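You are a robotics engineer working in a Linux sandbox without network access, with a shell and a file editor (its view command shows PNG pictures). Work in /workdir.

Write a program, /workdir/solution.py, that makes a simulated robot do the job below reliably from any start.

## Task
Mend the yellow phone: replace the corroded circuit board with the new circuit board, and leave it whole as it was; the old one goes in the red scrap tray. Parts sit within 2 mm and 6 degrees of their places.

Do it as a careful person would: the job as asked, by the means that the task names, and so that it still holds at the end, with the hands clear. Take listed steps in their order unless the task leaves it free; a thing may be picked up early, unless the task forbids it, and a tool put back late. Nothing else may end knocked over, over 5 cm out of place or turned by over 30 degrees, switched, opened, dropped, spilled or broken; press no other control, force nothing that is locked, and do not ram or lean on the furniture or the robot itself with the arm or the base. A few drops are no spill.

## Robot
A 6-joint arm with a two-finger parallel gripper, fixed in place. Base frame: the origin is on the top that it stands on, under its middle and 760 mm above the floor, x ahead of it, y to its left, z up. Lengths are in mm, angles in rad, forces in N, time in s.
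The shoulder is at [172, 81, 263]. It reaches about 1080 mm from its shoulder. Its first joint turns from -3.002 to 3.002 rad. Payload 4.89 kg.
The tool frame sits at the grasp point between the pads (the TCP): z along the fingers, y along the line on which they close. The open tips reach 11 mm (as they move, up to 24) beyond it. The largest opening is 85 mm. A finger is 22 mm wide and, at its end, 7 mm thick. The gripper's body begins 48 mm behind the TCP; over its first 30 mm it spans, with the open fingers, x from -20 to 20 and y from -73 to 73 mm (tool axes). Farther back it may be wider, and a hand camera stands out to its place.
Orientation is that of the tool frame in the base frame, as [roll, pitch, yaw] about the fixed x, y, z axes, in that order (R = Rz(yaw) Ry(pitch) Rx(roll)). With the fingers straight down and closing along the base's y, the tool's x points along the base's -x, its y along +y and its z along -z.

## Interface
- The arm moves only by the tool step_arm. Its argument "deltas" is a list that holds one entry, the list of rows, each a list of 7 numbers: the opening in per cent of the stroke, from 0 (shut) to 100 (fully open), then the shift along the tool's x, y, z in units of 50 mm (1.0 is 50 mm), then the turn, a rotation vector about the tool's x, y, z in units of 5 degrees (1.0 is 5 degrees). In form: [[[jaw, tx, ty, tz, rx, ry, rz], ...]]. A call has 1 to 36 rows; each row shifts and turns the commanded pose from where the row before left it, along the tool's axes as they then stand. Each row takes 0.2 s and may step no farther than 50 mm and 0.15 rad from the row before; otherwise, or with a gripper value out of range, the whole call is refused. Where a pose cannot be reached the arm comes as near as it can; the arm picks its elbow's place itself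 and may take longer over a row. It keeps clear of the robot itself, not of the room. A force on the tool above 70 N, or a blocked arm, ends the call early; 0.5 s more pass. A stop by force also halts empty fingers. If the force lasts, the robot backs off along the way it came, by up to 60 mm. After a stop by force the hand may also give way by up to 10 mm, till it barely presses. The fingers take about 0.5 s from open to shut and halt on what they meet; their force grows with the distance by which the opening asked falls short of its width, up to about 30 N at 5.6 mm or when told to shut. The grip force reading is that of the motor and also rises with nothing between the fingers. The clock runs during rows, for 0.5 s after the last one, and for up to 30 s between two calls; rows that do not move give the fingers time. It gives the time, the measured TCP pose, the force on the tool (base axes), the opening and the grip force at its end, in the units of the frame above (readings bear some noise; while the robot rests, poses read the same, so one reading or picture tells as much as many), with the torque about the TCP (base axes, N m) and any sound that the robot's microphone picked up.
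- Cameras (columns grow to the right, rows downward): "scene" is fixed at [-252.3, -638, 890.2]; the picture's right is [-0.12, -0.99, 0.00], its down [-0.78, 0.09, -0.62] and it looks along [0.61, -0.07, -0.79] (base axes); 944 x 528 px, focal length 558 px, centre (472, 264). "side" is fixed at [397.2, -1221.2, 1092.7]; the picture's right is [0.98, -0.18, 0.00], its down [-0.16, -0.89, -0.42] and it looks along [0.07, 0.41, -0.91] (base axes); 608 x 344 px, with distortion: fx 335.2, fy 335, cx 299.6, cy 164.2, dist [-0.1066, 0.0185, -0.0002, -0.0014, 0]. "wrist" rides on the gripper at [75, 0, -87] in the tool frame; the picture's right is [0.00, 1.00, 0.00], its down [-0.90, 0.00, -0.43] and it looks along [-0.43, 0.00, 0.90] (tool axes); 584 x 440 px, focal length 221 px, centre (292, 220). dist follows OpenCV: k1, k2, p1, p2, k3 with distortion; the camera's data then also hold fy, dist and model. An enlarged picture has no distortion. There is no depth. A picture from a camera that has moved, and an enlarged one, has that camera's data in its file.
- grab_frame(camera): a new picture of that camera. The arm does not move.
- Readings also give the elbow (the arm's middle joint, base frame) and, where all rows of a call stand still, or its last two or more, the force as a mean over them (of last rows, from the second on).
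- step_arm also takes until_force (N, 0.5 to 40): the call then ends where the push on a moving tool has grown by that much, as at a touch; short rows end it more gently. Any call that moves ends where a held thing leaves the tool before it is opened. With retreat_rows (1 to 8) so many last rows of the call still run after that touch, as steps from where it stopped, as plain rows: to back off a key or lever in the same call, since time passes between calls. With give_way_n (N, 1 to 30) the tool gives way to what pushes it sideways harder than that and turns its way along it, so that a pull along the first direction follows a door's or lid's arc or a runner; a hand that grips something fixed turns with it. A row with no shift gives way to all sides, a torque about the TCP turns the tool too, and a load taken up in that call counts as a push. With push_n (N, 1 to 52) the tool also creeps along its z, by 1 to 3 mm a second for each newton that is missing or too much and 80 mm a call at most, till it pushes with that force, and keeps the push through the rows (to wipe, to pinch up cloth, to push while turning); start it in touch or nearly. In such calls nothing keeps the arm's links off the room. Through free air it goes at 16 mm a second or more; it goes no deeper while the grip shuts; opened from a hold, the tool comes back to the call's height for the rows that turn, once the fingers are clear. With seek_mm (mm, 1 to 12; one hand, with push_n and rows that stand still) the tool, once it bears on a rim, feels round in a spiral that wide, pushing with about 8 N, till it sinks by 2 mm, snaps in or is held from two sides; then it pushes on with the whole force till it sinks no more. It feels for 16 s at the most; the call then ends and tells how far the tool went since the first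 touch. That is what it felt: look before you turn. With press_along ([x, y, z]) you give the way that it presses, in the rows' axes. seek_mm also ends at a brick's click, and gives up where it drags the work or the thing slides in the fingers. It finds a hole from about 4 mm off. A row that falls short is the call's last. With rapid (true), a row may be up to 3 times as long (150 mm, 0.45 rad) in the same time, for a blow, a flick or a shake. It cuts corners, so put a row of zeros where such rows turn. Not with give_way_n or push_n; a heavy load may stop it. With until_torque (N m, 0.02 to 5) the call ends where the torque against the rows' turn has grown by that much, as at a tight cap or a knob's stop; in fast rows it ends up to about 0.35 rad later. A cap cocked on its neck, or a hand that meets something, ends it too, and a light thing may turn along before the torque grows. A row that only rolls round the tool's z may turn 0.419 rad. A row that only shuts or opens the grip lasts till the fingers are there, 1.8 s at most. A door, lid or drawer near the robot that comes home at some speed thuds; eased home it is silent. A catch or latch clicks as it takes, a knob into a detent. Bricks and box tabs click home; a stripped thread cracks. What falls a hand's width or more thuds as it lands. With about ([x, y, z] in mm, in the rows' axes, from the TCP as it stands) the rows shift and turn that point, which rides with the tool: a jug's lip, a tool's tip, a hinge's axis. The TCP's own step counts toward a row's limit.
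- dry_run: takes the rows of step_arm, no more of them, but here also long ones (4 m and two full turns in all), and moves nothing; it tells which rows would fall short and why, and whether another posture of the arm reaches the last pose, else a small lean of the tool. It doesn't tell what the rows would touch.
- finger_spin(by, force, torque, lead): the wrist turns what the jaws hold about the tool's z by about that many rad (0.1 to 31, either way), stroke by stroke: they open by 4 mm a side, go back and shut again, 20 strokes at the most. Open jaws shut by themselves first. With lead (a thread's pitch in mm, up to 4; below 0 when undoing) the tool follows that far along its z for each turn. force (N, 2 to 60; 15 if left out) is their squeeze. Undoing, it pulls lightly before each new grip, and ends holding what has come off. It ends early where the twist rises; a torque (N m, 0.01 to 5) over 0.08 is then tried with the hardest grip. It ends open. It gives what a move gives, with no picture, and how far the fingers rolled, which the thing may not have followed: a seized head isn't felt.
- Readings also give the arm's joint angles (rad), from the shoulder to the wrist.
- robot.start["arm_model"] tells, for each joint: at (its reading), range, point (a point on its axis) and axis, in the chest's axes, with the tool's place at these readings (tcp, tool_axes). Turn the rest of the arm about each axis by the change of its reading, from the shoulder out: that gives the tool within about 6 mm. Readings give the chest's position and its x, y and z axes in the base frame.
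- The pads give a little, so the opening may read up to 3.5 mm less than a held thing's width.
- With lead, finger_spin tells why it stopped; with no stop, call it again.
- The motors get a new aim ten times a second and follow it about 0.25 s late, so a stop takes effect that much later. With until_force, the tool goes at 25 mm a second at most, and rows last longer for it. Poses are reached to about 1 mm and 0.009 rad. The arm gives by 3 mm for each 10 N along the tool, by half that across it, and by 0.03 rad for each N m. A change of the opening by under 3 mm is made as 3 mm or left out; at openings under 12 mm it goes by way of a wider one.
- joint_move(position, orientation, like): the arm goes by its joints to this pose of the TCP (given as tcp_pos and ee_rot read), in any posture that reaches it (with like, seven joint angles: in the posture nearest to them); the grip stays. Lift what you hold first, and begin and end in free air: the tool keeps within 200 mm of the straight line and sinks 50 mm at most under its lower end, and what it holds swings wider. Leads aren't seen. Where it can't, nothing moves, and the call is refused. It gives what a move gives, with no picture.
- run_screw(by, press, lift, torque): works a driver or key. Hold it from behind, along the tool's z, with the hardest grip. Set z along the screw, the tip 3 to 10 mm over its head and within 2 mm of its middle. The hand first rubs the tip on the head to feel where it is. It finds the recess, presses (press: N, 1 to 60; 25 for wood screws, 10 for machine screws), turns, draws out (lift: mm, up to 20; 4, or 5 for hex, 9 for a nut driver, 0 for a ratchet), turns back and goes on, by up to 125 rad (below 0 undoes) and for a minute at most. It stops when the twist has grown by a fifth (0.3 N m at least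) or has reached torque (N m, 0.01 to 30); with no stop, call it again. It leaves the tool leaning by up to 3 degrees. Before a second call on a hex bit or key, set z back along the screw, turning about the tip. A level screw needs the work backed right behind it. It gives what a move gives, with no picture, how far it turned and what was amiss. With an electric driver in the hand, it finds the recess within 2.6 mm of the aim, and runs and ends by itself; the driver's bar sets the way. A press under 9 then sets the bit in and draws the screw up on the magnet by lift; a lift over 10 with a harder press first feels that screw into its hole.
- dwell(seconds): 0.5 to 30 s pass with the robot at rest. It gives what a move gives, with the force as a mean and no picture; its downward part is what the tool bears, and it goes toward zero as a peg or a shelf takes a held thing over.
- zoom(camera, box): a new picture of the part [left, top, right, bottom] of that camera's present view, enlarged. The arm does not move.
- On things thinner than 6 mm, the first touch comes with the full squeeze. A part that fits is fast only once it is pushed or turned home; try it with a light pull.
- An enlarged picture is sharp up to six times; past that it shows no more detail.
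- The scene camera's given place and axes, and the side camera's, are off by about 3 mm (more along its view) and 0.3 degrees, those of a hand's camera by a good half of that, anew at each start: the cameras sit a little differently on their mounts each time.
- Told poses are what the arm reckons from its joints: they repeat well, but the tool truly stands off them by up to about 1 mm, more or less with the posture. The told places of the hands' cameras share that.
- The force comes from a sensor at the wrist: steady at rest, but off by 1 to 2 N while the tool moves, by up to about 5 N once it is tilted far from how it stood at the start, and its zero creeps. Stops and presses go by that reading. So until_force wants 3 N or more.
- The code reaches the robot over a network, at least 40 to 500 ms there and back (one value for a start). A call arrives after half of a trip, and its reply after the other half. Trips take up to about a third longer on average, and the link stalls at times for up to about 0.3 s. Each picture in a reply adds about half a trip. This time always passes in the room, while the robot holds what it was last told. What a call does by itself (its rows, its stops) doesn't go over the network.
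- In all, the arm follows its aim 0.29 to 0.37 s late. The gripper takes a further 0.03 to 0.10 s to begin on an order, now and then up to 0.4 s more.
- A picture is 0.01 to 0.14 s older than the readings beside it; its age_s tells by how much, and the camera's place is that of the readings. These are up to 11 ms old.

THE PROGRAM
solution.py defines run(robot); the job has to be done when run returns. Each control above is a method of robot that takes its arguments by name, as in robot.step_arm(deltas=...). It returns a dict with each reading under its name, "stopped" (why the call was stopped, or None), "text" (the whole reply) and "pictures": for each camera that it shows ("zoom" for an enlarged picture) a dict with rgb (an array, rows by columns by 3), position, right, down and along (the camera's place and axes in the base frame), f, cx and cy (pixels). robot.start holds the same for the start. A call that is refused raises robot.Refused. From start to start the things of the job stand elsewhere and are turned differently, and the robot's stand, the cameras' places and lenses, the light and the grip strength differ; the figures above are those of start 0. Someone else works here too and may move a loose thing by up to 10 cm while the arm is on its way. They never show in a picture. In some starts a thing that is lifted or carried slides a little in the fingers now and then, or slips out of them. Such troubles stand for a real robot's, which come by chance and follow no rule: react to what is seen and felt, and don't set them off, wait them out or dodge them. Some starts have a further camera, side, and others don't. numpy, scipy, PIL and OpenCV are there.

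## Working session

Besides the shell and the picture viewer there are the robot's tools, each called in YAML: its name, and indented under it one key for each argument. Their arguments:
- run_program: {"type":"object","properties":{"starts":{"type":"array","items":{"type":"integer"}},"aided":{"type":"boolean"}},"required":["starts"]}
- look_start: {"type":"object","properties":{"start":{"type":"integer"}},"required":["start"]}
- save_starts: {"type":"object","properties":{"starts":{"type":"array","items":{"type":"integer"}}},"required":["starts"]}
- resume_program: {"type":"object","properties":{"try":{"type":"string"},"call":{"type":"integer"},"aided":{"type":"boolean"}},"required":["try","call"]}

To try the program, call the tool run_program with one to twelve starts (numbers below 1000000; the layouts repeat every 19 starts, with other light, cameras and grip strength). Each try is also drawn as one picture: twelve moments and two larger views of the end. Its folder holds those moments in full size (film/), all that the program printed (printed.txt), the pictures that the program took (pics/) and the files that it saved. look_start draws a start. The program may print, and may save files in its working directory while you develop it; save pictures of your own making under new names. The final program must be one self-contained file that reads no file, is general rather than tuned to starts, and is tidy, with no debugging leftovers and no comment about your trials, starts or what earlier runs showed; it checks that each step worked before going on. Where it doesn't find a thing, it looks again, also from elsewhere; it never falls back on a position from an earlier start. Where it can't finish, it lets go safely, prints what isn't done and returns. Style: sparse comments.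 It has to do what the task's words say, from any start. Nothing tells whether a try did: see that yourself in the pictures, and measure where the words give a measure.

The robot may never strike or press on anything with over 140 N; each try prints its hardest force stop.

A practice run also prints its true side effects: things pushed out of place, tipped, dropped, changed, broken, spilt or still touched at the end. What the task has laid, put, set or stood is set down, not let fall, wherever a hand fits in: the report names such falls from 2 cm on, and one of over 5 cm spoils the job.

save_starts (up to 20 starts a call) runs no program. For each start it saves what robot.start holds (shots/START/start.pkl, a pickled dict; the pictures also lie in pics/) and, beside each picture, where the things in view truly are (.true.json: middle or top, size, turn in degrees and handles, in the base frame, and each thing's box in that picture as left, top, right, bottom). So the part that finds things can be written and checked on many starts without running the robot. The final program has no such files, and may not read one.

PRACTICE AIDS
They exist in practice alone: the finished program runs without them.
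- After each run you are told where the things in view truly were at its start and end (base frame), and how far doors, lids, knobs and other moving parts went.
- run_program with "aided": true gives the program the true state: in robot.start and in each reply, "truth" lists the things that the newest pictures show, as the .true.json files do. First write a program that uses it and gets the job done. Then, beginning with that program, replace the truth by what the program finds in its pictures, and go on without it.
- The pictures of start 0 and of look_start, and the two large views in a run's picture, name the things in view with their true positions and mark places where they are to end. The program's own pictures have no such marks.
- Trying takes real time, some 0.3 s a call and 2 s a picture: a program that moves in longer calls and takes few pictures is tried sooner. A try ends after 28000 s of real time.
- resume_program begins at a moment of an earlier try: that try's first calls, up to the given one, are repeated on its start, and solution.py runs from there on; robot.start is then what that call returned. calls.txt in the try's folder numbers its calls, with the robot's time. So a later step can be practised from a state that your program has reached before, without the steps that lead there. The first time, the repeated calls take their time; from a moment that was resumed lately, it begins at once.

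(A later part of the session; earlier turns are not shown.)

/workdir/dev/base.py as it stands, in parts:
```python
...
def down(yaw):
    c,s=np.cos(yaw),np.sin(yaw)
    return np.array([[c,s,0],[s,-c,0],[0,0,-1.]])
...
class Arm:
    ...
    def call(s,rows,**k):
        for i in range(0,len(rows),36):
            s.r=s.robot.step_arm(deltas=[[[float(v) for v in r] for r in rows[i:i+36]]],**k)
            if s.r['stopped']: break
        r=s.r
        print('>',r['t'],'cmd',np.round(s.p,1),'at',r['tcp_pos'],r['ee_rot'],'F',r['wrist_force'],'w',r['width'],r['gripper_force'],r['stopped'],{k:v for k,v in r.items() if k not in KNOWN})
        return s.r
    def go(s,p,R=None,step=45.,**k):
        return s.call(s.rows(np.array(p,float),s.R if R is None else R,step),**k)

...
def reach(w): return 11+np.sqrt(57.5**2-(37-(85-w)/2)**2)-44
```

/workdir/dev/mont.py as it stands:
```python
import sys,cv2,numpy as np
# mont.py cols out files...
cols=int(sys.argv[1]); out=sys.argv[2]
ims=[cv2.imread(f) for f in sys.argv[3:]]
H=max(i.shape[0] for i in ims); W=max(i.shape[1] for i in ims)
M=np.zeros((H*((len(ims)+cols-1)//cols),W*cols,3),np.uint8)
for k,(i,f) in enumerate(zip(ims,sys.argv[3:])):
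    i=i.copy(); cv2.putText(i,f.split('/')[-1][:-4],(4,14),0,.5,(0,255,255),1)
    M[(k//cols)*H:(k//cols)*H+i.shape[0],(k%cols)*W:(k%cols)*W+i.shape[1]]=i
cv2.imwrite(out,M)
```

```bash
cd /workdir; cut -c1-210 runs/004_start1/printed.txt | head -105; ls runs/004_start1/pics/*.png | xargs -n1 basename | tr '\n' ' '
```

```text
> 3.5 cmd [630. -20. 150.] at [629.8, -20.3, 149.5] [-3.14, -0.003, 1.571] F [0.4, 0.2, 0.5] w 85.2 0.1 None {}
> 4.9 cmd [630.  -20.   82.5] at [629.8, -20.1, 82.3] [-3.142, 0.0, 1.571] F [0.2, -1.0, 0.8] w 70.1 0.1 None {}
> 6.5 cmd [630.  -20.   57.5] at [629.7, -19.9, 57.6] [-3.142, 0.0, 1.571] F [0.2, -0.4, 0.1] w 70.1 0.1 None {}
> 8.3 cmd [630.  -20.   57.5] at [629.5, -19.9, 57.9] [-3.142, 0.0, 1.571] F [0.5, -0.4, 0.4] w 58.1 32.1 None {'mean force': [0.15, -0.3, 0.71]}
   T {'name': 'new circuit board', 'centre': [425.0, -20.0, 17.0], 'size': [51.0, 118.0, 3.0], 'yaw': 180.0, 'tilt': 0, 'foot_top_z': [15.0, 18.0]}
   T {'name': 'phone shell', 'centre': [630.0, -20.0, 43.0], 'size': [58.0, 124.0, 14.0], 'yaw': 180.0, 'tilt': 0, 'foot_top_z': [36.0, 50.0]}
> 10.0 cmd [630.  -20.   59.5] at [629.4, -19.9, 57.9] [-3.142, 0.0, 1.571] F [1.4, -0.4, -5.1] w 58.1 32.3 None {}
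> 11.3 cmd [630.  -20.   61.5] at [629.5, -19.8, 61.9] [3.14, 0.0, 1.571] F [0.0, -0.3, 0.1] w 58.1 32.6 None {'heard': 'pop'}
> 12.5 cmd [630.  -20.   63.5] at [629.2, -19.9, 63.7] [-3.142, 0.0, 1.571] F [0.5, -0.4, -0.1] w 58.1 32.4 None {}
> 13.7 cmd [630.  -20.   88.5] at [629.7, -20.0, 88.2] [-3.142, 0.0, 1.571] F [0.6, -0.4, 0.1] w 58.1 32.5 None {}
> 15.3 cmd [520.   35.   88.5] at [519.7, 35.2, 88.6] [3.14, 0.002, 1.571] F [0.4, -1.0, -0.1] w 58.1 32.0 None {}
> 17.2 cmd [520.   35.   39.5] at [519.5, 35.0, 39.8] [3.14, 0.0, 1.571] F [0.5, 0.5, 0.8] w 58.1 32.2 None {}
> 19.4 cmd [520.   35.   33.5] at [519.4, 35.0, 34.2] [3.14, 0.0, 1.571] F [-0.3, -0.2, 0.6] w 58.1 32.2 None {}
> 21.0 cmd [520.   35.   33.5] at [519.3, 35.0, 34.1] [-3.142, 0.0, 1.571] F [-0.3, -0.2, 0.6] w 67.9 0.1 None {'mean force': [-0.39, -0.53, 0.56]}
> 22.5 cmd [520.  35. 100.] at [519.4, 34.9, 100.4] [3.14, 0.0, 1.571] F [0.6, -0.8, 0.2] w 67.9 0.0 None {}
> 24.1 cmd [630. -20.  90.] at [629.6, -20.1, 90.2] [-3.14, 0.0, 1.571] F [1.1, 0.3, 0.7] w 85.2 0.0 None {}
   T {'name': 'camera block', 'centre': [630.0, -67.0, 43.0], 'size': [12.0, 12.0, 7.0], 'yaw': 180.0, 'tilt': 0, 'foot_top_z': [40.0, 47.0]}
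   T {'name': 'battery pack', 'centre': [630.0, -11.0, 44.0], 'size': [45.0, 58.0, 6.0], 'yaw': 180.0, 'tilt': 0, 'foot_top_z': [41.0, 47.0]}
   T {'name': 'camera cover', 'centre': [630.0, -57.0, 44.0], 'size': [51.0, 44.0, 7.0], 'yaw': 180.0, 'tilt': 0, 'foot_top_z': [40.0, 48.0]}
   T {'name': 'loudspeaker', 'centre': [630.0, 26.0, 44.0], 'size': [51.0, 26.0, 7.0], 'yaw': 180.0, 'tilt': 0, 'foot_top_z': [40.0, 48.0]}
   T {'name': 'phone shell', 'centre': [520.0, 35.0, 15.0], 'size': [58.0, 124.0, 14.0], 'yaw': 180.0, 'tilt': 0, 'foot_top_z': [8.0, 22.0]}
   T {'name': 'corroded circuit board', 'centre': [630.0, -20.0, 40.0], 'size': [51.0, 118.0, 3.0], 'yaw': 180.0, 'tilt': 0, 'foot_top_z': [39.0, 42.0]}
> 26.0 cmd [630. -65.  90.] at [629.2, -64.6, 90.2] [-3.142, -0.002, 1.572] F [0.5, -0.1, 0.6] w 85.2 0.1 None {}
> 28.1 cmd [630.  -11.   89.3] at [629.5, -11.1, 89.8] [3.14, 0.002, 1.571] F [0.1, -0.1, 0.9] w 58.1 0.0 None {}
> 29.7 cmd [630.  -11.   64.3] at [629.5, -11.0, 65.1] [-3.142, 0.0, 1.571] F [0.3, 0.2, 0.2] w 58.1 0.0 None {}
> 31.9 cmd [630.  -11.   64.3] at [629.5, -11.0, 64.9] [3.14, 0.0, 1.571] F [0.2, -0.4, 0.6] w 44.9 28.9 None {'mean force': [0.19, -0.03, 0.27]}
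   T {'name': 'corroded circuit board', 'centre': [630.0, -20.0, 40.0], 'size': [51.0, 118.0, 3.0], 'yaw': 180.0, 'tilt': 0, 'foot_top_z': [38.0, 42.0]}
> 33.7 cmd [630.  -11.   66.3] at [629.5, -11.1, 66.5] [-3.142, 0.0, 1.571] F [0.1, 0.1, -0.3] w 44.9 29.1 None {}
> 35.0 cmd [630.  -11.   68.3] at [629.4, -11.1, 68.4] [3.14, 0.0, 1.571] F [0.6, -0.7, -0.5] w 44.9 29.1 None {}
> 36.2 cmd [630.  -11.   70.3] at [629.5, -11.2, 70.7] [3.14, 0.0, 1.571] F [0.5, -0.7, 0.3] w 44.9 28.7 None {}
> 37.4 cmd [630.  -11.   95.3] at [629.5, -10.8, 95.8] [3.14, 0.0, 1.571] F [0.4, -0.7, -0.6] w 44.9 29.6 None {}
> 39.0 cmd [520.  -80.   95.3] at [519.4, -79.9, 95.5] [3.14, 0.0, 1.571] F [0.3, 0.4, 0.8] w 44.9 29.1 None {}
> 40.9 cmd [520.  -80.   40.8] at [519.7, -80.1, 41.4] [-3.142, 0.0, 1.571] F [0.9, -0.2, 0.4] w 44.9 28.9 None {}
> 43.1 cmd [520.  -80.   34.8] at [519.9, -80.0, 35.3] [3.14, 0.0, 1.571] F [0.2, -0.2, 0.4] w 44.9 28.8 None {}
> 44.8 cmd [520.  -80.   34.8] at [519.9, -80.0, 35.3] [-3.142, 0.0, 1.571] F [0.2, -0.4, 1.1] w 55.9 0.0 None {'mean force': [0.26, -0.16, 0.8]}
> 46.2 cmd [520. -80. 100.] at [519.3, -80.0, 100.0] [3.14, 0.0, 1.571] F [1.2, 0.1, -0.1] w 55.9 0.1 None {}
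> 47.9 cmd [630. -20.  90.] at [629.7, -19.7, 90.3] [-3.138, 0.002, 1.571] F [0.1, -0.3, 0.6] w 84.7 0.0 None {}
   T {'name': 'battery pack', 'centre': [520.0, -80.0, 11.0], 'size': [45.0, 58.0, 6.0], 'yaw': -180.0, 'tilt': 0, 'foot_top_z': [8.0, 14.0]}
   T {'name': 'corroded circuit board', 'centre': [630.0, -20.0, 40.0], 'size': [51.0, 118.0, 3.0], 'yaw': 180.0, 'tilt': 0, 'foot_top_z': [39.0, 42.0]}
> 49.6 cmd [630. -65.  90.] at [629.7, -65.2, 90.5] [-3.141, -0.002, 1.572] F [0.8, 0.1, -0.2] w 84.7 0.2 None {}
> 51.8 cmd [630.   26.   88.4] at [629.3, 25.9, 89.5] [3.14, 0.002, 1.571] F [0.8, -1.1, 0.4] w 62.9 0.0 None {}
> 53.4 cmd [630.   26.   63.4] at [629.1, 25.8, 64.4] [-3.142, 0.0, 1.571] F [0.0, -0.6, 0.7] w 62.9 0.0 None {}
> 56.0 cmd [630.   26.   63.4] at [629.1, 25.8, 64.4] [3.14, 0.0, 1.571] F [-0.6, -0.7, 1.3] w 50.9 32.2 None {'mean force': [-0.46, -0.67, 1.13], 'heard': 'pop'}
   T {'name': 'camera block', 'centre': [630.0, -67.0, 43.0], 'size': [12.0, 12.0, 7.0], 'yaw': -180.0, 'tilt': 0, 'foot_top_z': [40.0, 47.0]}
   T {'name': 'camera cover', 'centre': [630.0, -57.0, 44.0], 'size': [51.0, 44.0, 7.0], 'yaw': -180.0, 'tilt': 0, 'foot_top_z': [40.0, 48.0]}
   T {'name': 'loudspeaker', 'centre': [630.0, 26.0, 44.0], 'size': [51.0, 26.0, 7.0], 'yaw': 180.0, 'tilt': 0, 'foot_top_z': [40.0, 47.0]}
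   T {'name': 'corroded circuit board', 'centre': [630.0, -20.0, 40.0], 'size': [51.0, 118.0, 3.0], 'yaw': 180.0, 'tilt': 0, 'foot_top_z': [38.0, 42.0]}
> 57.8 cmd [630.   26.   65.4] at [629.4, 25.8, 66.5] [3.14, 0.0, 1.571] F [0.2, -0.6, 0.7] w 50.9 32.0 None {}
> 59.0 cmd [630.   26.   67.4] at [629.1, 26.1, 68.3] [3.14, 0.0, 1.571] F [0.1, -0.5, 0.2] w 50.9 31.9 None {}
> 60.3 cmd [630.   26.   69.4] at [629.2, 25.8, 70.3] [3.14, 0.0, 1.571] F [0.6, -0.5, 0.6] w 50.9 31.8 None {}
> 61.5 cmd [630.   26.   94.4] at [629.5, 25.8, 94.9] [3.14, 0.0, 1.571] F [0.3, -0.2, 0.7] w 50.9 32.4 None {}
> 63.1 cmd [730.   60.   94.4] at [729.7, 60.0, 95.5] [-3.142, 0.0, 1.571] F [0.1, -0.7, 0.4] w 50.9 32.2 None {}
> 64.9 cmd [730.   60.   40.4] at [729.7, 59.7, 41.4] [3.14, 0.0, 1.571] F [0.4, -0.6, 0.8] w 50.9 32.4 None {}
> 67.3 cmd [730.   60.   34.4] at [729.6, 59.8, 35.4] [3.14, 0.0, 1.571] F [0.4, -0.7, 0.4] w 50.9 32.0 None {}
> 68.9 cmd [730.   60.   34.4] at [729.6, 59.7, 35.3] [3.14, 0.0, 1.571] F [0.6, -0.4, 0.5] w 61.2 0.0 None {'mean force': [0.56, -0.39, 0.66]}
> 70.4 cmd [730.  60. 100.] at [729.4, 59.6, 100.5] [3.14, 0.0, 1.571] F [-0.2, 0.2, 0.6] w 61.2 0.0 None {}
> 72.0 cmd [630. -20.  90.] at [629.7, -20.3, 90.8] [3.138, -0.002, 1.571] F [1.0, -1.3, -0.3] w 85.2 0.1 None {}
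   T {'name': 'loudspeaker', 'centre': [730.0, 60.0, 12.0], 'size': [51.0, 26.0, 7.0], 'yaw': -180.0, 'tilt': 0, 'foot_top_z': [8.0, 15.0]}
   T {'name': 'corroded circuit board', 'centre': [630.0, -20.0, 40.0], 'size': [51.0, 118.0, 3.0], 'yaw': 180.0, 'tilt': 0, 'foot_top_z': [39.0, 42.0]}
> 73.8 cmd [630. -65.  90.] at [629.3, -65.4, 90.9] [3.14, -0.002, 1.573] F [0.1, -0.4, 0.4] w 85.2 0.0 None {}
> 76.2 cmd [630.  -57.   88.4] at [629.6, -57.2, 89.7] [3.14, 0.0, 1.571] F [0.3, 0.5, 0.3] w 63.1 0.1 None {}
> 77.8 cmd [630.  -57.   63.4] at [629.5, -57.5, 64.4] [-3.142, 0.0, 1.571] F [0.4, -1.1, 0.3] w 63.1 0.1 None {}
> 79.7 cmd [630.  -57.   63.4] at [629.7, -57.5, 65.8] [-3.142, 0.0, 1.571] F [0.1, -0.4, 3.4] w 50.9 32.1 None {'mean force': [-0.32, -0.41, 3.4], 'heard': 'pop'}
   T {'name': 'camera block', 'centre': [629.0, -67.0, 43.0], 'size': [12.0, 12.0, 7.0], 'yaw': 180.0, 'tilt': 0, 'foot_top_z': [40.0, 47.0]}
   T {'name': 'camera cover', 'centre': [630.0, -57.0, 45.0], 'size': [51.0, 44.0, 7.0], 'yaw': 180.0, 'tilt': 0, 'foot_top_z': [41.0, 49.0]}
   T {'name': 'corroded circuit board', 'centre': [629.0, -20.0, 40.0], 'size': [51.0, 118.0, 3.0], 'yaw': 180.0, 'tilt': 0, 'foot_top_z': [39.0, 42.0]}
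> 81.4 cmd [630.  -57.   65.4] at [629.6, -57.5, 65.9] [-3.142, 0.0, 1.571] F [0.6, -0.5, 1.1] w 50.9 31.9 None {}
> 82.6 cmd [630.  -57.   67.4] at [629.7, -57.5, 68.6] [-3.142, 0.0, 1.571] F [1.0, -0.4, 0.3] w 50.9 31.9 None {}
> 83.8 cmd [630.  -57.   69.4] at [629.6, -57.6, 70.7] [-3.142, 0.0, 1.571] F [1.0, -0.3, -0.3] w 50.9 32.3 None {}
> 85.0 cmd [630.  -57.   94.4] at [629.3, -57.4, 95.5] [-3.142, 0.0, 1.571] F [0.0, 0.5, 0.5] w 50.9 31.9 None {}
> 86.7 cmd [730.  -80.   94.4] at [729.5, -80.8, 96.1] [-3.142, 0.0, 1.571] F [0.4, -0.7, 0.7] w 50.9 32.7 None {}
> 88.5 cmd [730.  -80.   40.4] at [729.8, -80.6, 41.8] [-3.142, 0.0, 1.571] F [0.5, -0.3, 0.1] w 50.9 32.2 None {}
> 90.7 cmd [730.  -80.   34.4] at [729.8, -80.6, 35.7] [-3.142, 0.0, 1.571] F [0.9, -1.0, 0.8] w 50.9 32.4 None {}
> 92.5 cmd [730.  -80.   34.4] at [729.8, -80.6, 35.7] [-3.142, 0.0, 1.571] F [1.0, -1.0, 0.9] w 60.7 0.1 None {'mean force': [0.77, -0.79, 1.01]}
> 93.9 cmd [730. -80. 100.] at [730.0, -80.7, 100.5] [3.14, 0.0, 1.571] F [0.2, 0.2, 0.3] w 60.7 0.1 None {}
> 95.6 cmd [630. -20.  90.] at [628.9, -20.4, 91.0] [3.138, 0.002, 1.571] F [0.5, -0.3, 1.1] w 84.7 0.0 None {}
   T {'name': 'camera cover', 'centre': [730.0, -81.0, 12.0], 'size': [51.0, 44.0, 7.0], 'yaw': -180.0, 'tilt': 0, 'foot_top_z': [8.0, 15.0]}
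> 97.4 cmd [630. -65.  90.] at [629.3, -65.2, 90.9] [3.142, -0.002, 1.571] F [0.8, 0.2, 0.1] w 84.7 0.1 None {}
> 99.9 cmd [630.  -67.   92.5] at [629.4, -67.0, 93.5] [3.142, 0.0, 1.571] F [0.6, -0.4, 1.0] w 23.5 0.1 None {}
> 101.5 cmd [630.  -67.   67.5] at [630.0, -67.5, 69.3] [3.142, 0.0, 1.571] F [0.3, -0.2, 1.1] w 23.5 0.2 None {}
> 104.0 cmd [630.  -67.   67.5] at [629.8, -67.7, 70.4] [3.142, 0.0, 1.571] F [0.4, 0.4, 3.7] w 0.0 22.9 None {'mean force': [-0.34, 0.02, 4.19]}
   T {'name': 'camera block', 'centre': [631.0, -67.0, 43.0], 'size': [12.0, 12.0, 7.0], 'yaw': -180.0, 'tilt': 0, 'foot_top_z': [40.0, 47.0]}
   T {'name': 'corroded circuit board', 'centre': [630.0, -20.0, 40.0], 'size': [51.0, 118.0, 3.0], 'yaw': -180.0, 'tilt': 0, 'foot_top_z': [38.0, 42.0]}
> 105.9 cmd [630.  -67.   69.5] at [629.9, -67.7, 70.5] [-3.141, 0.002, 1.571] F [0.7, 0.3, 1.1] w 0.0 22.9 None {}
> 106.9 cmd [630.  -67.   71.5] at [629.8, -67.7, 72.1] [-3.141, 0.002, 1.571] F [0.7, -0.3, 0.7] w 1.9 0.1 stopped in row 1: the held thing left the tool; the commanded pose is now the measured one {'stopped i
> 108.1 cmd [630.  -67.   73.5] at [629.9, -67.4, 74.0] [-3.141, 0.0, 1.571] F [0.4, -0.1, 0.4] w 1.9 0.1 None {}
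> 109.4 cmd [630.  -67.   98.5] at [629.5, -67.7, 98.6] [3.14, 0.002, 1.571] F [1.2, -0.1, 0.9] w 1.9 0.0 None {}
> 111.0 cmd [730.    0.   98.5] at [729.1, -0.6, 99.0] [-3.14, 0.003, 1.571] F [0.6, 0.4, 0.8] w 1.9 0.0 None {}
> 112.9 cmd [730.    0.   44.5] at [729.9, -0.8, 45.3] [-3.141, 0.002, 1.571] F [1.2, -0.2, 0.4] w 1.9 0.1 None {}
> 115.2 cmd [730.    0.   38.5] at [730.1, -0.6, 39.3] [-3.141, 0.002, 1.571] F [0.7, -0.4, 0.4] w 1.9 0.1 None {}
> 116.8 cmd [730.    0.   38.5] at [730.1, -0.6, 39.2] [-3.141, 0.002, 1.571] F [0.5, -0.2, 0.5] w 20.9 0.1 None {'mean force': [0.51, -0.31, 0.56]}
> 118.2 cmd [730.   0. 100.] at [729.7, -0.7, 100.5] [3.14, 0.002, 1.571] F [0.7, -0.4, 0.7] w 20.9 0.0 None {}
> 119.9 cmd [630. -20.  90.] at [629.5, -20.9, 90.7] [3.138, 0.0, 1.57] F [0.5, 0.0, 0.6] w 85.2 0.0 None {}
   T {'name': 'corroded circuit board', 'centre': [630.0, -20.0, 40.0], 'size': [51.0, 118.0, 3.0], 'yaw': -180.0, 'tilt': 0, 'foot_top_z': [39.0, 42.0]}
> 121.6 cmd [630. -65.  90.] at [629.8, -65.4, 90.6] [-3.141, -0.002, 1.571] F [0.0, -0.1, 0.1] w 85.2 0.1 None {}
> 123.6 cmd [630.  -20.   83.4] at [630.4, -20.9, 84.3] [3.14, 0.004, 1.571] F [1.0, -0.7, 0.6] w 63.1 0.1 None {}
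> 125.2 cmd [630.  -20.   58.4] at [629.9, -21.0, 59.3] [-3.141, 0.002, 1.571] F [-0.4, 0.3, 1.0] w 63.1 0.0 None {}
> 127.7 cmd [630.  -20.   58.4] at [633.8, -21.3, 63.9] [3.131, 0.002, 1.571] F [3.6, -1.0, 1.0] w 39.6 2.2 stopped in row 3: the held thing left the tool; the commanded pose is now the measured one {'mean forc
   T {'name': 'camera block', 'centre': [628.0, -68.0, 45.0], 'size': [12.0, 12.0, 7.0], 'yaw': -179.0, 'tilt': 7, 'foot_top_z': [41.0, 49.0]}
   T {'name': 'corroded circuit board', 'centre': [629.0, -20.0, 42.0], 'size': [51.0, 118.0, 3.0], 'yaw': 180.0, 'tilt': 7, 'foot_top_z': [38.0, 47.0]}
> 130.2 cmd [630.  -20.   60.4] at [632.8, -21.6, 65.0] [3.13, 0.004, 1.571] F [1.0, -0.5, 0.2] w 43.7 0.0 None {}
> 131.5 cmd [630.  -20.   62.4] at [633.0, -21.6, 67.0] [3.13, 0.004, 1.571] F [0.5, 0.0, -0.6] w 43.7 0.0 None {}
> 132.7 cmd [630.  -20.   64.4] at [632.9, -21.5, 68.9] [3.13, 0.004, 1.571] F [1.0, -0.1, 0.2] w 43.7 0.0 None {}
> 134.0 cmd [630.  -20.   89.4] at [632.7, -21.5, 94.2] [3.13, 0.004, 1.571] F [0.6, 0.0, 0.3] w 43.7 0.1 None {}
> 136.0 cmd [830.  -20.   89.4] at [832.3, -20.9, 95.6] [3.138, 0.005, 1.571] F [0.8, -0.3, 0.3] w 43.7 0.0 None {}
000_scene.png 000_side.png 000_wrist.png 006_wrist.png 019_zoom.png 022_zoom.png 027_wrist.png 041_zoom.png 043_zoom.png 048_wrist.png 062_zoom.png 064_zoom.png 070_wrist.png 083_zoom.png 086_zoom.png 091_wrist.png 105_zoom.png 107_zoom.png 112_wrist.png 125_zoom.png 127_zoom.png 129_zoom.png 131_zoom.png 134_zoom.png 136_zoom.png 138_zoom.png 140_zoom.png 
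```

```bash
cd /workdir/runs/004_start1/pics; python3 /workdir/dev/mont.py 3 /tmp/m.png 022_zoom.png 043_zoom.png 064_zoom.png 086_zoom.png 107_zoom.png 131_zoom.png 027_wrist.png 091_wrist.png 112_wrist.png;  python3 /workdir/dev/mont.py 2 /tmp/m2.png 019_zoom.png 041_zoom.png 083_zoom.png 105_zoom.png
```

```text
(no output)
```

View /tmp/m.png

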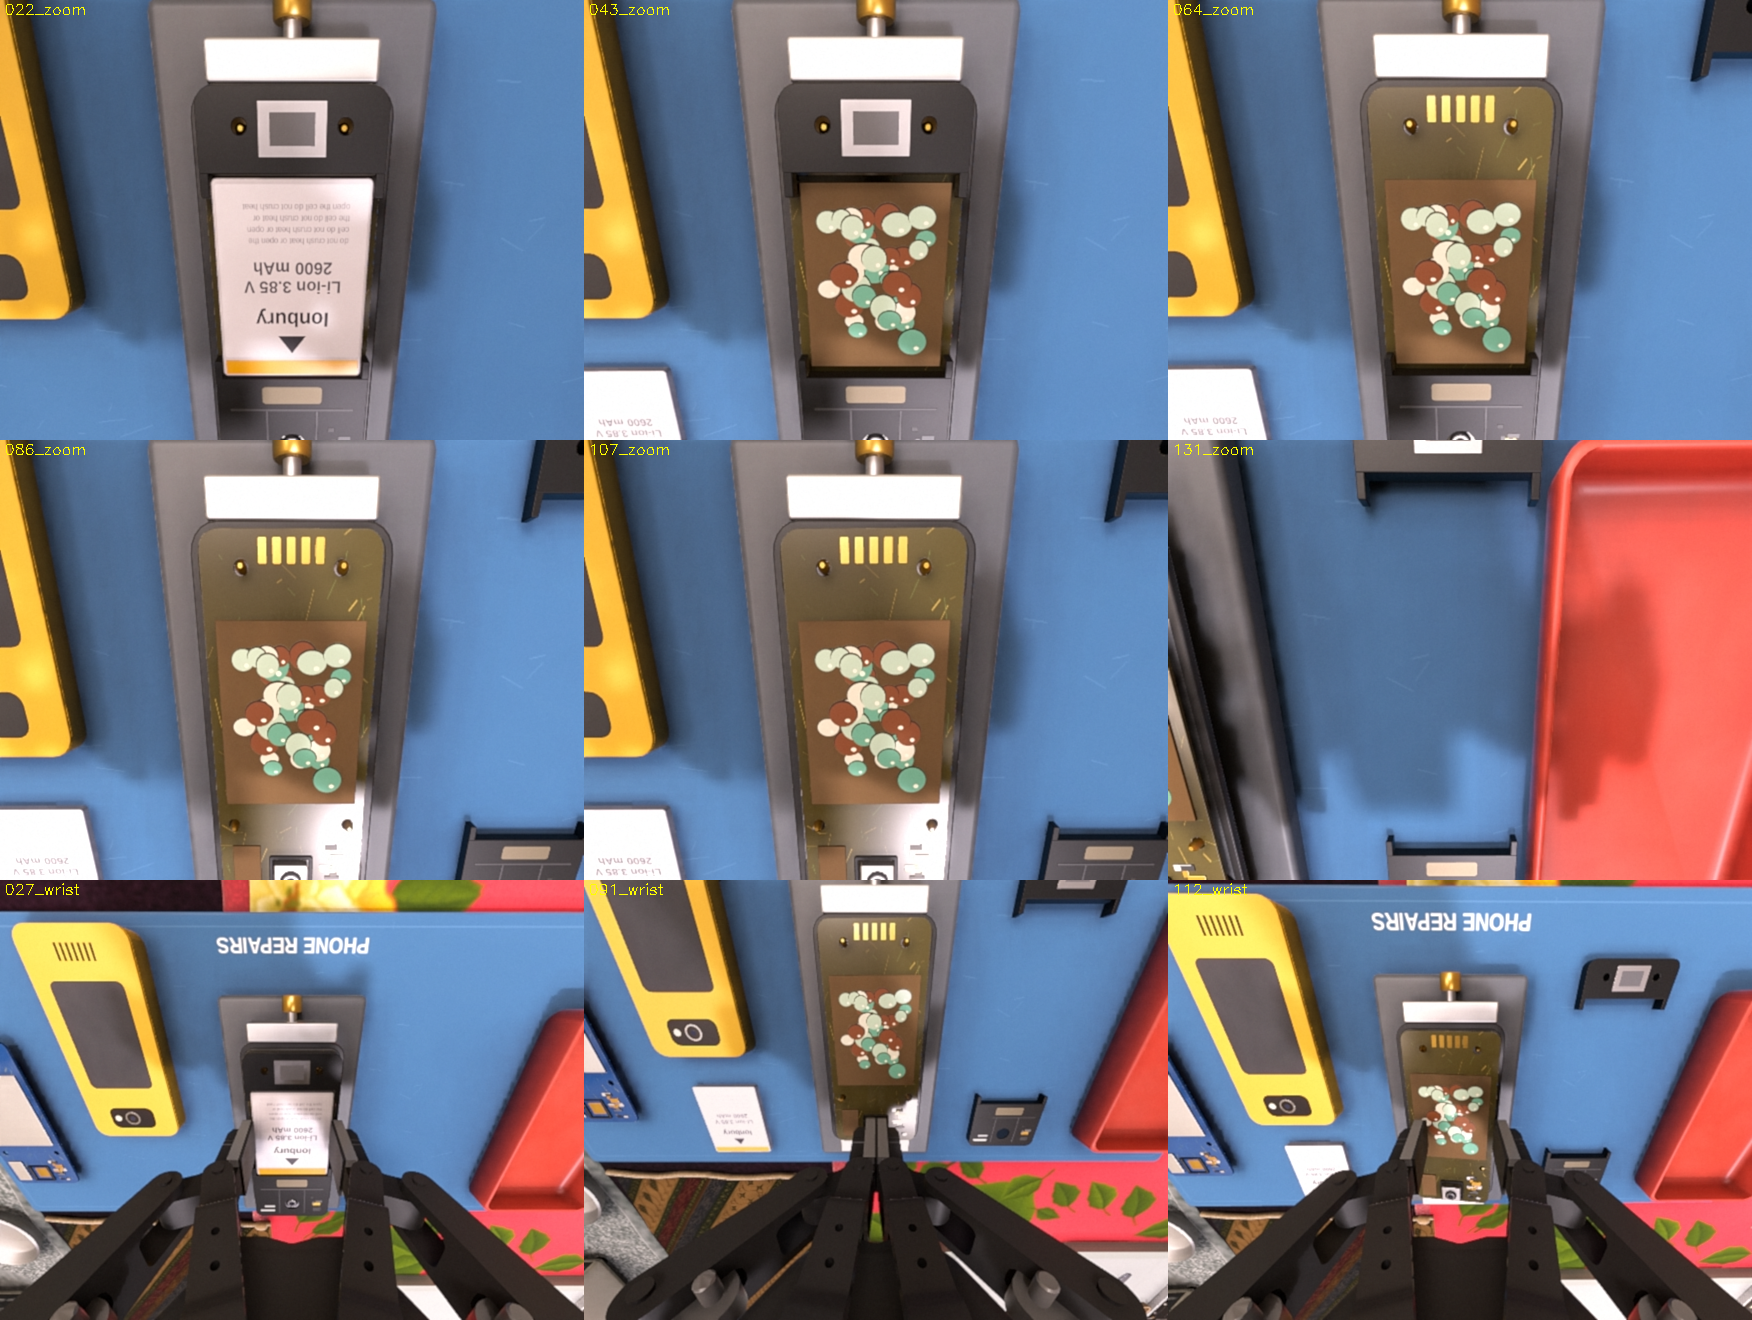

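View /tmp/m2.png

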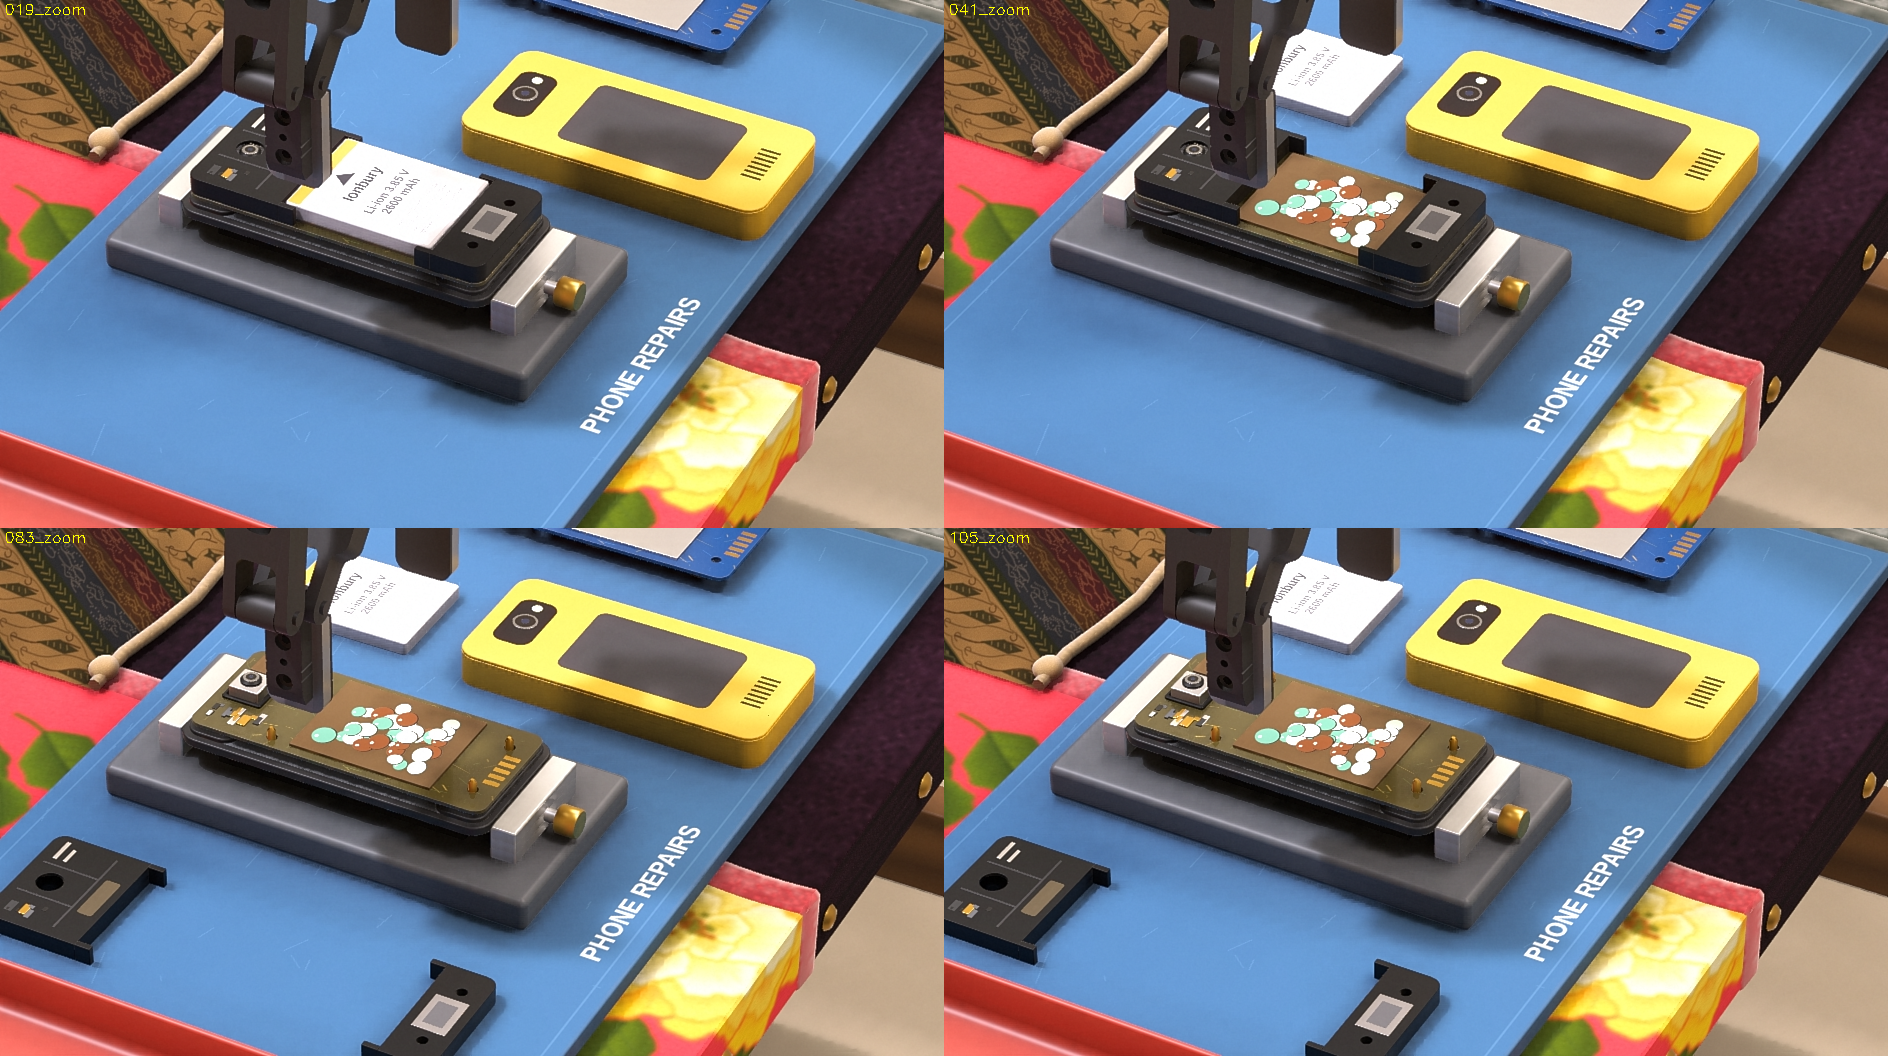

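```bash
cd /workdir; cat dev/base.py > solution.py; cat >> solution.py <<'EOF'
def run(robot):
    a=Arm(robot)
    a.go([630,-20,150],down(np.pi/2))
    a.go([520,-20,70])
    for ax in range(3):
        for s in (1,1,1,1,1,1,-1,-1,-1,-1,-1,-1):
            a.go(a.p+np.eye(3)[ax]*.2*s)
    for k in range(3):
        r=robot.dwell(seconds=0.5); print(r['tcp_pos'],r['ee_rot'],r['mean force'] if 'mean force' in r else r['wrist_force'])
    for w in (85,70,58,51,45,25,12,0):
        a.jaw=w/.85
        a.go([520,-20,8+reach(w)+4]); a.call([[a.jaw,0,0,0,0,0,0]]*2)
        a.go([520,-20,8+reach(w)-4],step=.7,until_force=5)
        print(a.r['text'].split('\n')[0:1], a.r['text'].split('\n')[-1])
        r=robot.dwell(seconds=0.5); print('   W',r['width'],r['tcp_pos'],r['wrist_force'],'reach',r['tcp_pos'][2]-8,reach(w))
        a.p=np.array(r['tcp_pos'])
        a.go(a.p+[0,0,-1]);a.go(a.p+[0,0,-1]);a.go(a.p+[0,0,8])
EOF
```

```text
(no output)
```

run_program:
  starts: [1]

```text
start 1: the program ran to its end; ended at 144 s after 97 calls; force stops 0; side effects: none; picture: runs/005_start1/film.png
truly, at the start (base frame, mm): new circuit board middle [425.0, -20.0, 17.0], turned 180.0 degrees; phone shell middle [630.0, -20.0, 43.0], turned 180.0 degrees; red scrap tray top [830.0, -20.0, 12.0], turned 180.0 degrees
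truly, at the end (base frame, mm): new circuit board middle [425.0, -20.0, 17.0], turned 180.0 degrees; phone shell middle [630.0, -20.0, 43.0], turned 180.0 degrees; red scrap tray top [830.0, -20.0, 12.0], turned 180.0 degrees; phone holder middle [630.0, -20.0, 26.0], turned 180.0 degrees; blue repair mat middle [630.0, -10.0, 8.0], turned 180.0 degrees; screw dish middle [325.0, -165.0, 7.0], turned 180.0 degrees; scrap tray middle [830.0, -20.0, 19.0], turned 180.0 degrees; wallet flap middle [595.0, -389.0, 13.0], turned to 0.0 degrees (shut 178.0, open 0.0); temperature dial middle [222.0, -263.0, 30.0], turned to 0.0 degrees (shut 0.0, open 120.0); bit wallet middle [698.0, -395.0, 18.0], turned 177.0 degrees
truly, parts that move: wallet flap turns from 178 (shut) to 0 (open) degrees: 0 at the start, 0 to 0 on the way, 0 at the end; tweezer leg turns from 0 (shut) to 3 (open) degrees: -0 at the start, -0 to -0 on the way, -0 at the end; temperature dial turns from 0 (shut) to 120 (open) degrees: 0 at the start, 0 to 0 on the way, 0 at the end
d [520.  -20.   36.5] at [519.6, -19.8, 36.4] [-3.14, 0.0, 1.571] F [0.1, -0.4, 0.7] w 12.5 0.2 None {}
> 124.5 cmd [520.  -20.   36.5] at [519.6, -19.8, 36.4] [-3.14, 0.0, 1.571] F [0.0, -0.7, 0.7] w 12.5 0.2 None {'mean force': [0.03, -0.46, 0.71]}
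> 127.5 cmd [520.  -20.   28.5] at [519.7, -19.9, 32.0] [-3.14, 0.0, 1.571] F [0.6, -0.6, 1.6] w 12.5 0.1 stopped in row 11: the force on the tool changed by as much as was asked; the commanded pose now lies on the row's line, as far along as the tool got {'stopped in row 11': "the force on the tool changed by as much as was asked; the commanded pose now lies on the row's line, as far along as the tool got"}
['t: 127.5'] stopped in row 11: the force on the tool changed by as much as was asked; the commanded pose now lies on the row's line, as far along as the tool got
   W 12.5 [519.7, -19.9, 32.0] [0.7, -0.5, 1.3] reach 24.0 24.497826045860194
> 130.2 cmd [519.7 -19.9  31. ] at [519.7, -19.9, 31.9] [-3.14, 0.0, 1.571] F [-0.1, -0.2, 3.2] w 12.5 0.0 None {}
> 131.4 cmd [519.7 -19.9  30. ] at [519.7, -19.9, 31.9] [-3.14, 0.0, 1.571] F [-1.0, 0.0, 6.3] w 12.5 0.1 None {}
> 132.7 cmd [519.7 -19.9  38. ] at [519.6, -19.7, 37.8] [-3.14, 0.0, 1.571] F [0.4, 0.1, 0.6] w 12.5 0.1 None {}
> 134.6 cmd [520.  -20.   36.2] at [520.5, -20.2, 35.9] [-3.14, 0.0, 1.571] F [0.7, -0.3, 0.6] w 0.0 25.1 None {}
> 136.1 cmd [520.  -20.   36.2] at [520.5, -20.2, 35.9] [-3.14, 0.0, 1.571] F [0.8, -0.4, 0.5] w 0.0 24.3 None {'mean force': [0.83, -0.47, 0.48]}
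> 139.1 cmd [520.  -20.   28.2] at [520.4, -19.8, 31.7] [-3.14, 0.0, 1.571] F [0.9, -0.5, 1.1] w 0.0 22.8 stopped in row 11: the force on the tool changed by as much as was asked; the commanded pose now lies on the row's line, as far along as the tool got {'stopped in row 11': "the force on the tool changed by as much as was asked; the commanded pose now lies on the row's line, as far along as the tool got"}
['t: 139.1'] stopped in row 11: the force on the tool changed by as much as was asked; the commanded pose now lies on the row's line, as far along as the tool got
   W 0.0 [520.4, -19.8, 31.7] [0.7, -0.4, 0.5] reach 23.7 24.236352085016733
> 141.7 cmd [520.4 -19.8  30.7] at [520.4, -19.8, 31.6] [-3.14, 0.0, 1.571] F [0.4, 0.0, 3.0] w 0.0 22.8 None {}
> 142.9 cmd [520.4 -19.8  29.7] at [520.4, -19.8, 31.6] [-3.14, 0.0, 1.571] F [-0.6, 0.1, 6.1] w 0.0 22.9 None {}
> 144.2 cmd [520.4 -19.8  37.7] at [520.3, -19.8, 37.6] [-3.14, 0.0, 1.571] F [0.5, -0.1, 0.6] w 0.0 24.6 None {}
```

```bash
cd /workdir; cut -c1-110 runs/005_start1/printed.txt | head -41 | cut -d'F' -f1; grep -A3 '   W' runs/005_start1/printed.txt | cut -c1-120 | grep -v '^--' | sed 's/\[-*3.14[^]]*\]//'
```

```text
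> 3.3 cmd [630. -20. 150.] at [630.0, -20.2, 150.1] [-3.138, -0.003, 1.569] 
> 5.1 cmd [520. -20.  70.] at [519.7, -19.7, 70.2] [-3.142, 0.0, 1.571] 
> 6.3 cmd [520.2 -20.   70. ] at [519.2, -20.0, 70.5] [-3.14, 0.0, 1.571] 
> 7.5 cmd [520.4 -20.   70. ] at [520.0, -19.5, 70.3] [-3.14, 0.0, 1.571] 
> 8.7 cmd [520.6 -20.   70. ] at [519.9, -19.5, 70.3] [-3.14, 0.0, 1.571] 
> 9.9 cmd [520.8 -20.   70. ] at [519.9, -19.5, 70.3] [-3.14, 0.0, 1.571] 
> 11.1 cmd [521. -20.  70.] at [520.6, -20.5, 70.3] [-3.14, 0.0, 1.571] 
> 12.4 cmd [521.2 -20.   70. ] at [520.6, -20.5, 70.3] [-3.14, 0.0, 1.571] 
> 13.7 cmd [521. -20.  70.] at [520.6, -20.5, 70.3] [-3.14, 0.0, 1.571] 
> 14.9 cmd [520.8 -20.   70. ] at [520.6, -20.5, 70.3] [-3.14, 0.0, 1.571] 
> 16.3 cmd [520.6 -20.   70. ] at [520.6, -20.5, 70.3] [-3.14, 0.0, 1.571] 
> 17.6 cmd [520.4 -20.   70. ] at [520.1, -19.4, 70.2] [-3.14, 0.0, 1.571] 
> 18.8 cmd [520.2 -20.   70. ] at [520.1, -19.4, 70.2] [-3.14, 0.0, 1.571] 
> 20.0 cmd [520. -20.  70.] at [518.9, -20.0, 70.1] [-3.14, 0.0, 1.571] 
> 21.2 cmd [520.  -19.8  70. ] at [519.0, -19.9, 70.1] [-3.14, 0.0, 1.571] 
> 22.5 cmd [520.  -19.6  70. ] at [519.0, -19.9, 70.1] [-3.14, 0.0, 1.571] 
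> 23.7 cmd [520.  -19.4  70. ] at [519.0, -20.0, 70.1] [-3.14, 0.0, 1.571] 
> 24.9 cmd [520.  -19.2  70. ] at [520.1, -19.4, 70.2] [-3.14, 0.0, 1.571] 
> 26.1 cmd [520. -19.  70.] at [519.6, -18.5, 70.1] [-3.14, 0.0, 1.571] 
> 27.4 cmd [520.  -18.8  70. ] at [519.6, -18.5, 70.1] [-3.14, 0.0, 1.571] 
> 28.6 cmd [520. -19.  70.] at [519.6, -18.5, 70.1] [-3.14, 0.0, 1.571] 
> 29.8 cmd [520.  -19.2  70. ] at [519.6, -18.5, 70.1] [-3.14, 0.0, 1.571] 
> 31.0 cmd [520.  -19.4  70. ] at [520.1, -19.3, 69.9] [-3.14, 0.0, 1.571] 
> 32.2 cmd [520.  -19.6  70. ] at [520.0, -19.3, 69.9] [-3.14, 0.0, 1.571] 
> 33.5 cmd [520.  -19.8  70. ] at [519.3, -20.1, 69.8] [-3.14, 0.0, 1.571] 
> 34.7 cmd [520. -20.  70.] at [519.3, -20.1, 69.8] [-3.14, 0.0, 1.571] 
> 35.9 cmd [520.  -20.   70.2] at [519.3, -20.1, 69.8] [-3.14, 0.0, 1.571] 
> 37.2 cmd [520.  -20.   70.4] at [519.3, -20.1, 69.8] [-3.14, 0.0, 1.571] 
> 38.4 cmd [520.  -20.   70.6] at [519.1, -19.9, 71.1] [-3.14, 0.0, 1.571] 
> 39.7 cmd [520.  -20.   70.8] at [519.1, -19.9, 71.1] [-3.14, 0.0, 1.571] 
> 40.9 cmd [520. -20.  71.] at [519.1, -19.9, 71.1] [-3.14, 0.0, 1.571] 
> 42.1 cmd [520.  -20.   71.2] at [519.1, -19.9, 71.1] [-3.14, 0.0, 1.571] 
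> 43.6 cmd [520. -20.  71.] at [519.1, -19.9, 71.1] [-3.14, 0.0, 1.571] 
> 44.8 cmd [520.  -20.   70.8] at [519.1, -19.9, 71.1] [-3.14, 0.0, 1.571] 
> 46.0 cmd [520.  -20.   70.6] at [519.1, -19.9, 71.1] [-3.14, 0.0, 1.571] 
> 47.2 cmd [520.  -20.   70.4] at [519.1, -19.9, 71.1] [-3.14, 0.0, 1.571] 
> 48.4 cmd [520.  -20.   70.2] at [519.1, -20.0, 70.0] [-3.14, 0.0, 1.571] 
> 49.7 cmd [520. -20.  70.] at [519.1, -20.0, 70.0] [-3.14, 0.0, 1.571] 
[519.1, -20.0, 70.0] [-3.14, 0.0, 1.571] [0.48, -0.61, -0.04]
[519.1, -20.0, 70.0] [-3.14, 0.0, 1.571] [0.52, -0.59, -0.01]
[519.1, -20.0, 70.0] [-3.14, 0.0, 1.571] [0.54, -0.59, -0.03]
   W 85.2 [519.7, -20.0, 18.5] [-0.4, -0.6, 1.4] reach 10.5 11.014202253363628
> 62.2 cmd [519.7 -20.   17.5] at [519.7, -20.0, 18.5]  F [-0.5, -0.4, 3.3] w 85.2 0.4 None {}
> 63.6 cmd [519.7 -20.   16.5] at [519.8, -20.0, 18.4]  F [-1.0, 0.0, 6.4] w 85.7 1.0 None {}
> 64.8 cmd [519.7 -20.   24.5] at [519.7, -20.0, 24.7]  F [0.2, 0.1, 0.4] w 85.2 0.1 None {}
   W 70.1 [519.4, -19.8, 24.1] [0.3, 0.0, 1.7] reach 16.1 16.355850717012267
> 74.0 cmd [519.4 -19.8  23.1] at [519.4, -19.8, 24.0]  F [0.0, 0.1, 3.8] w 70.3 0.0 None {}
> 75.2 cmd [519.4 -19.8  22.1] at [519.5, -19.8, 23.9]  F [0.3, 0.6, 5.9] w 70.3 0.9 None {}
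> 76.6 cmd [519.4 -19.8  30.1] at [519.7, -19.9, 29.9]  F [-0.1, -0.9, 0.2] w 70.1 0.0 None {}
   W 58.1 [520.1, -20.5, 27.1] [0.1, -0.5, 0.8] reach 19.1 19.478567053607705
> 85.8 cmd [520.1 -20.5  26.1] at [520.1, -20.5, 27.0]  F [-0.3, 0.1, 2.7] w 58.1 0.4 None {}
> 87.0 cmd [520.1 -20.5  25.1] at [520.2, -20.5, 26.9]  F [-0.8, 0.5, 5.8] w 58.3 0.9 None {}
> 88.3 cmd [520.1 -20.5  33.1] at [520.0, -20.7, 33.0]  F [0.4, 0.2, -0.3] w 58.1 0.1 None {}
   W 51.1 [520.5, -19.5, 28.5] [0.6, -0.8, 0.7] reach 20.5 20.90964663211956
> 97.0 cmd [520.5 -19.5  27.5] at [520.5, -19.5, 28.5]  F [0.1, -0.5, 3.0] w 51.1 0.1 None {}
> 98.2 cmd [520.5 -19.5  26.5] at [520.6, -19.5, 28.4]  F [-0.2, -0.3, 5.9] w 51.1 0.3 None {}
> 99.4 cmd [520.5 -19.5  34.5] at [520.3, -19.5, 34.4]  F [0.8, -0.4, 0.8] w 51.1 0.1 None {}
   W 45.1 [519.7, -19.6, 29.6] [0.8, 0.5, 0.4] reach 21.6 21.929500270801668
> 107.9 cmd [519.7 -19.6  28.6] at [519.7, -19.6, 29.6]  F [0.2, 0.5, 2.6] w 45.1 0.1 None {}
> 109.2 cmd [519.7 -19.6  27.6] at [519.8, -19.6, 29.5]  F [-0.4, 0.7, 5.0] w 45.1 0.2 None {}
> 110.3 cmd [519.7 -19.6  35.6] at [519.6, -19.8, 35.2]  F [0.5, -0.2, 0.8] w 45.1 0.1 None {}
   W 25.2 [520.0, -20.7, 31.8] [0.7, -0.2, 1.7] reach 23.8 24.07232253903814
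> 118.7 cmd [520.  -20.7  30.8] at [520.0, -20.7, 31.7]  F [0.7, 0.0, 4.2] w 25.2 0.0 None {}
> 120.0 cmd [520.  -20.7  29.8] at [520.0, -20.7, 31.6]  F [-0.4, 0.1, 7.1] w 25.2 0.0 None {}
> 121.2 cmd [520.  -20.7  37.8] at [520.2, -20.7, 37.6]  F [0.3, -0.1, 0.4] w 25.2 0.1 None {}
   W 12.5 [519.7, -19.9, 32.0] [0.7, -0.5, 1.3] reach 24.0 24.497826045860194
> 130.2 cmd [519.7 -19.9  31. ] at [519.7, -19.9, 31.9]  F [-0.1, -0.2, 3.2] w 12.5 0.0 None {}
> 131.4 cmd [519.7 -19.9  30. ] at [519.7, -19.9, 31.9]  F [-1.0, 0.0, 6.3] w 12.5 0.1 None {}
> 132.7 cmd [519.7 -19.9  38. ] at [519.6, -19.7, 37.8]  F [0.4, 0.1, 0.6] w 12.5 0.1 None {}
   W 0.0 [520.4, -19.8, 31.7] [0.7, -0.4, 0.5] reach 23.7 24.236352085016733
> 141.7 cmd [520.4 -19.8  30.7] at [520.4, -19.8, 31.6]  F [0.4, 0.0, 3.0] w 0.0 22.8 None {}
> 142.9 cmd [520.4 -19.8  29.7] at [520.4, -19.8, 31.6]  F [-0.6, 0.1, 6.1] w 0.0 22.9 None {}
> 144.2 cmd [520.4 -19.8  37.7] at [520.3, -19.8, 37.6]  F [0.5, -0.1, 0.6] w 0.0 24.6 None {}
```

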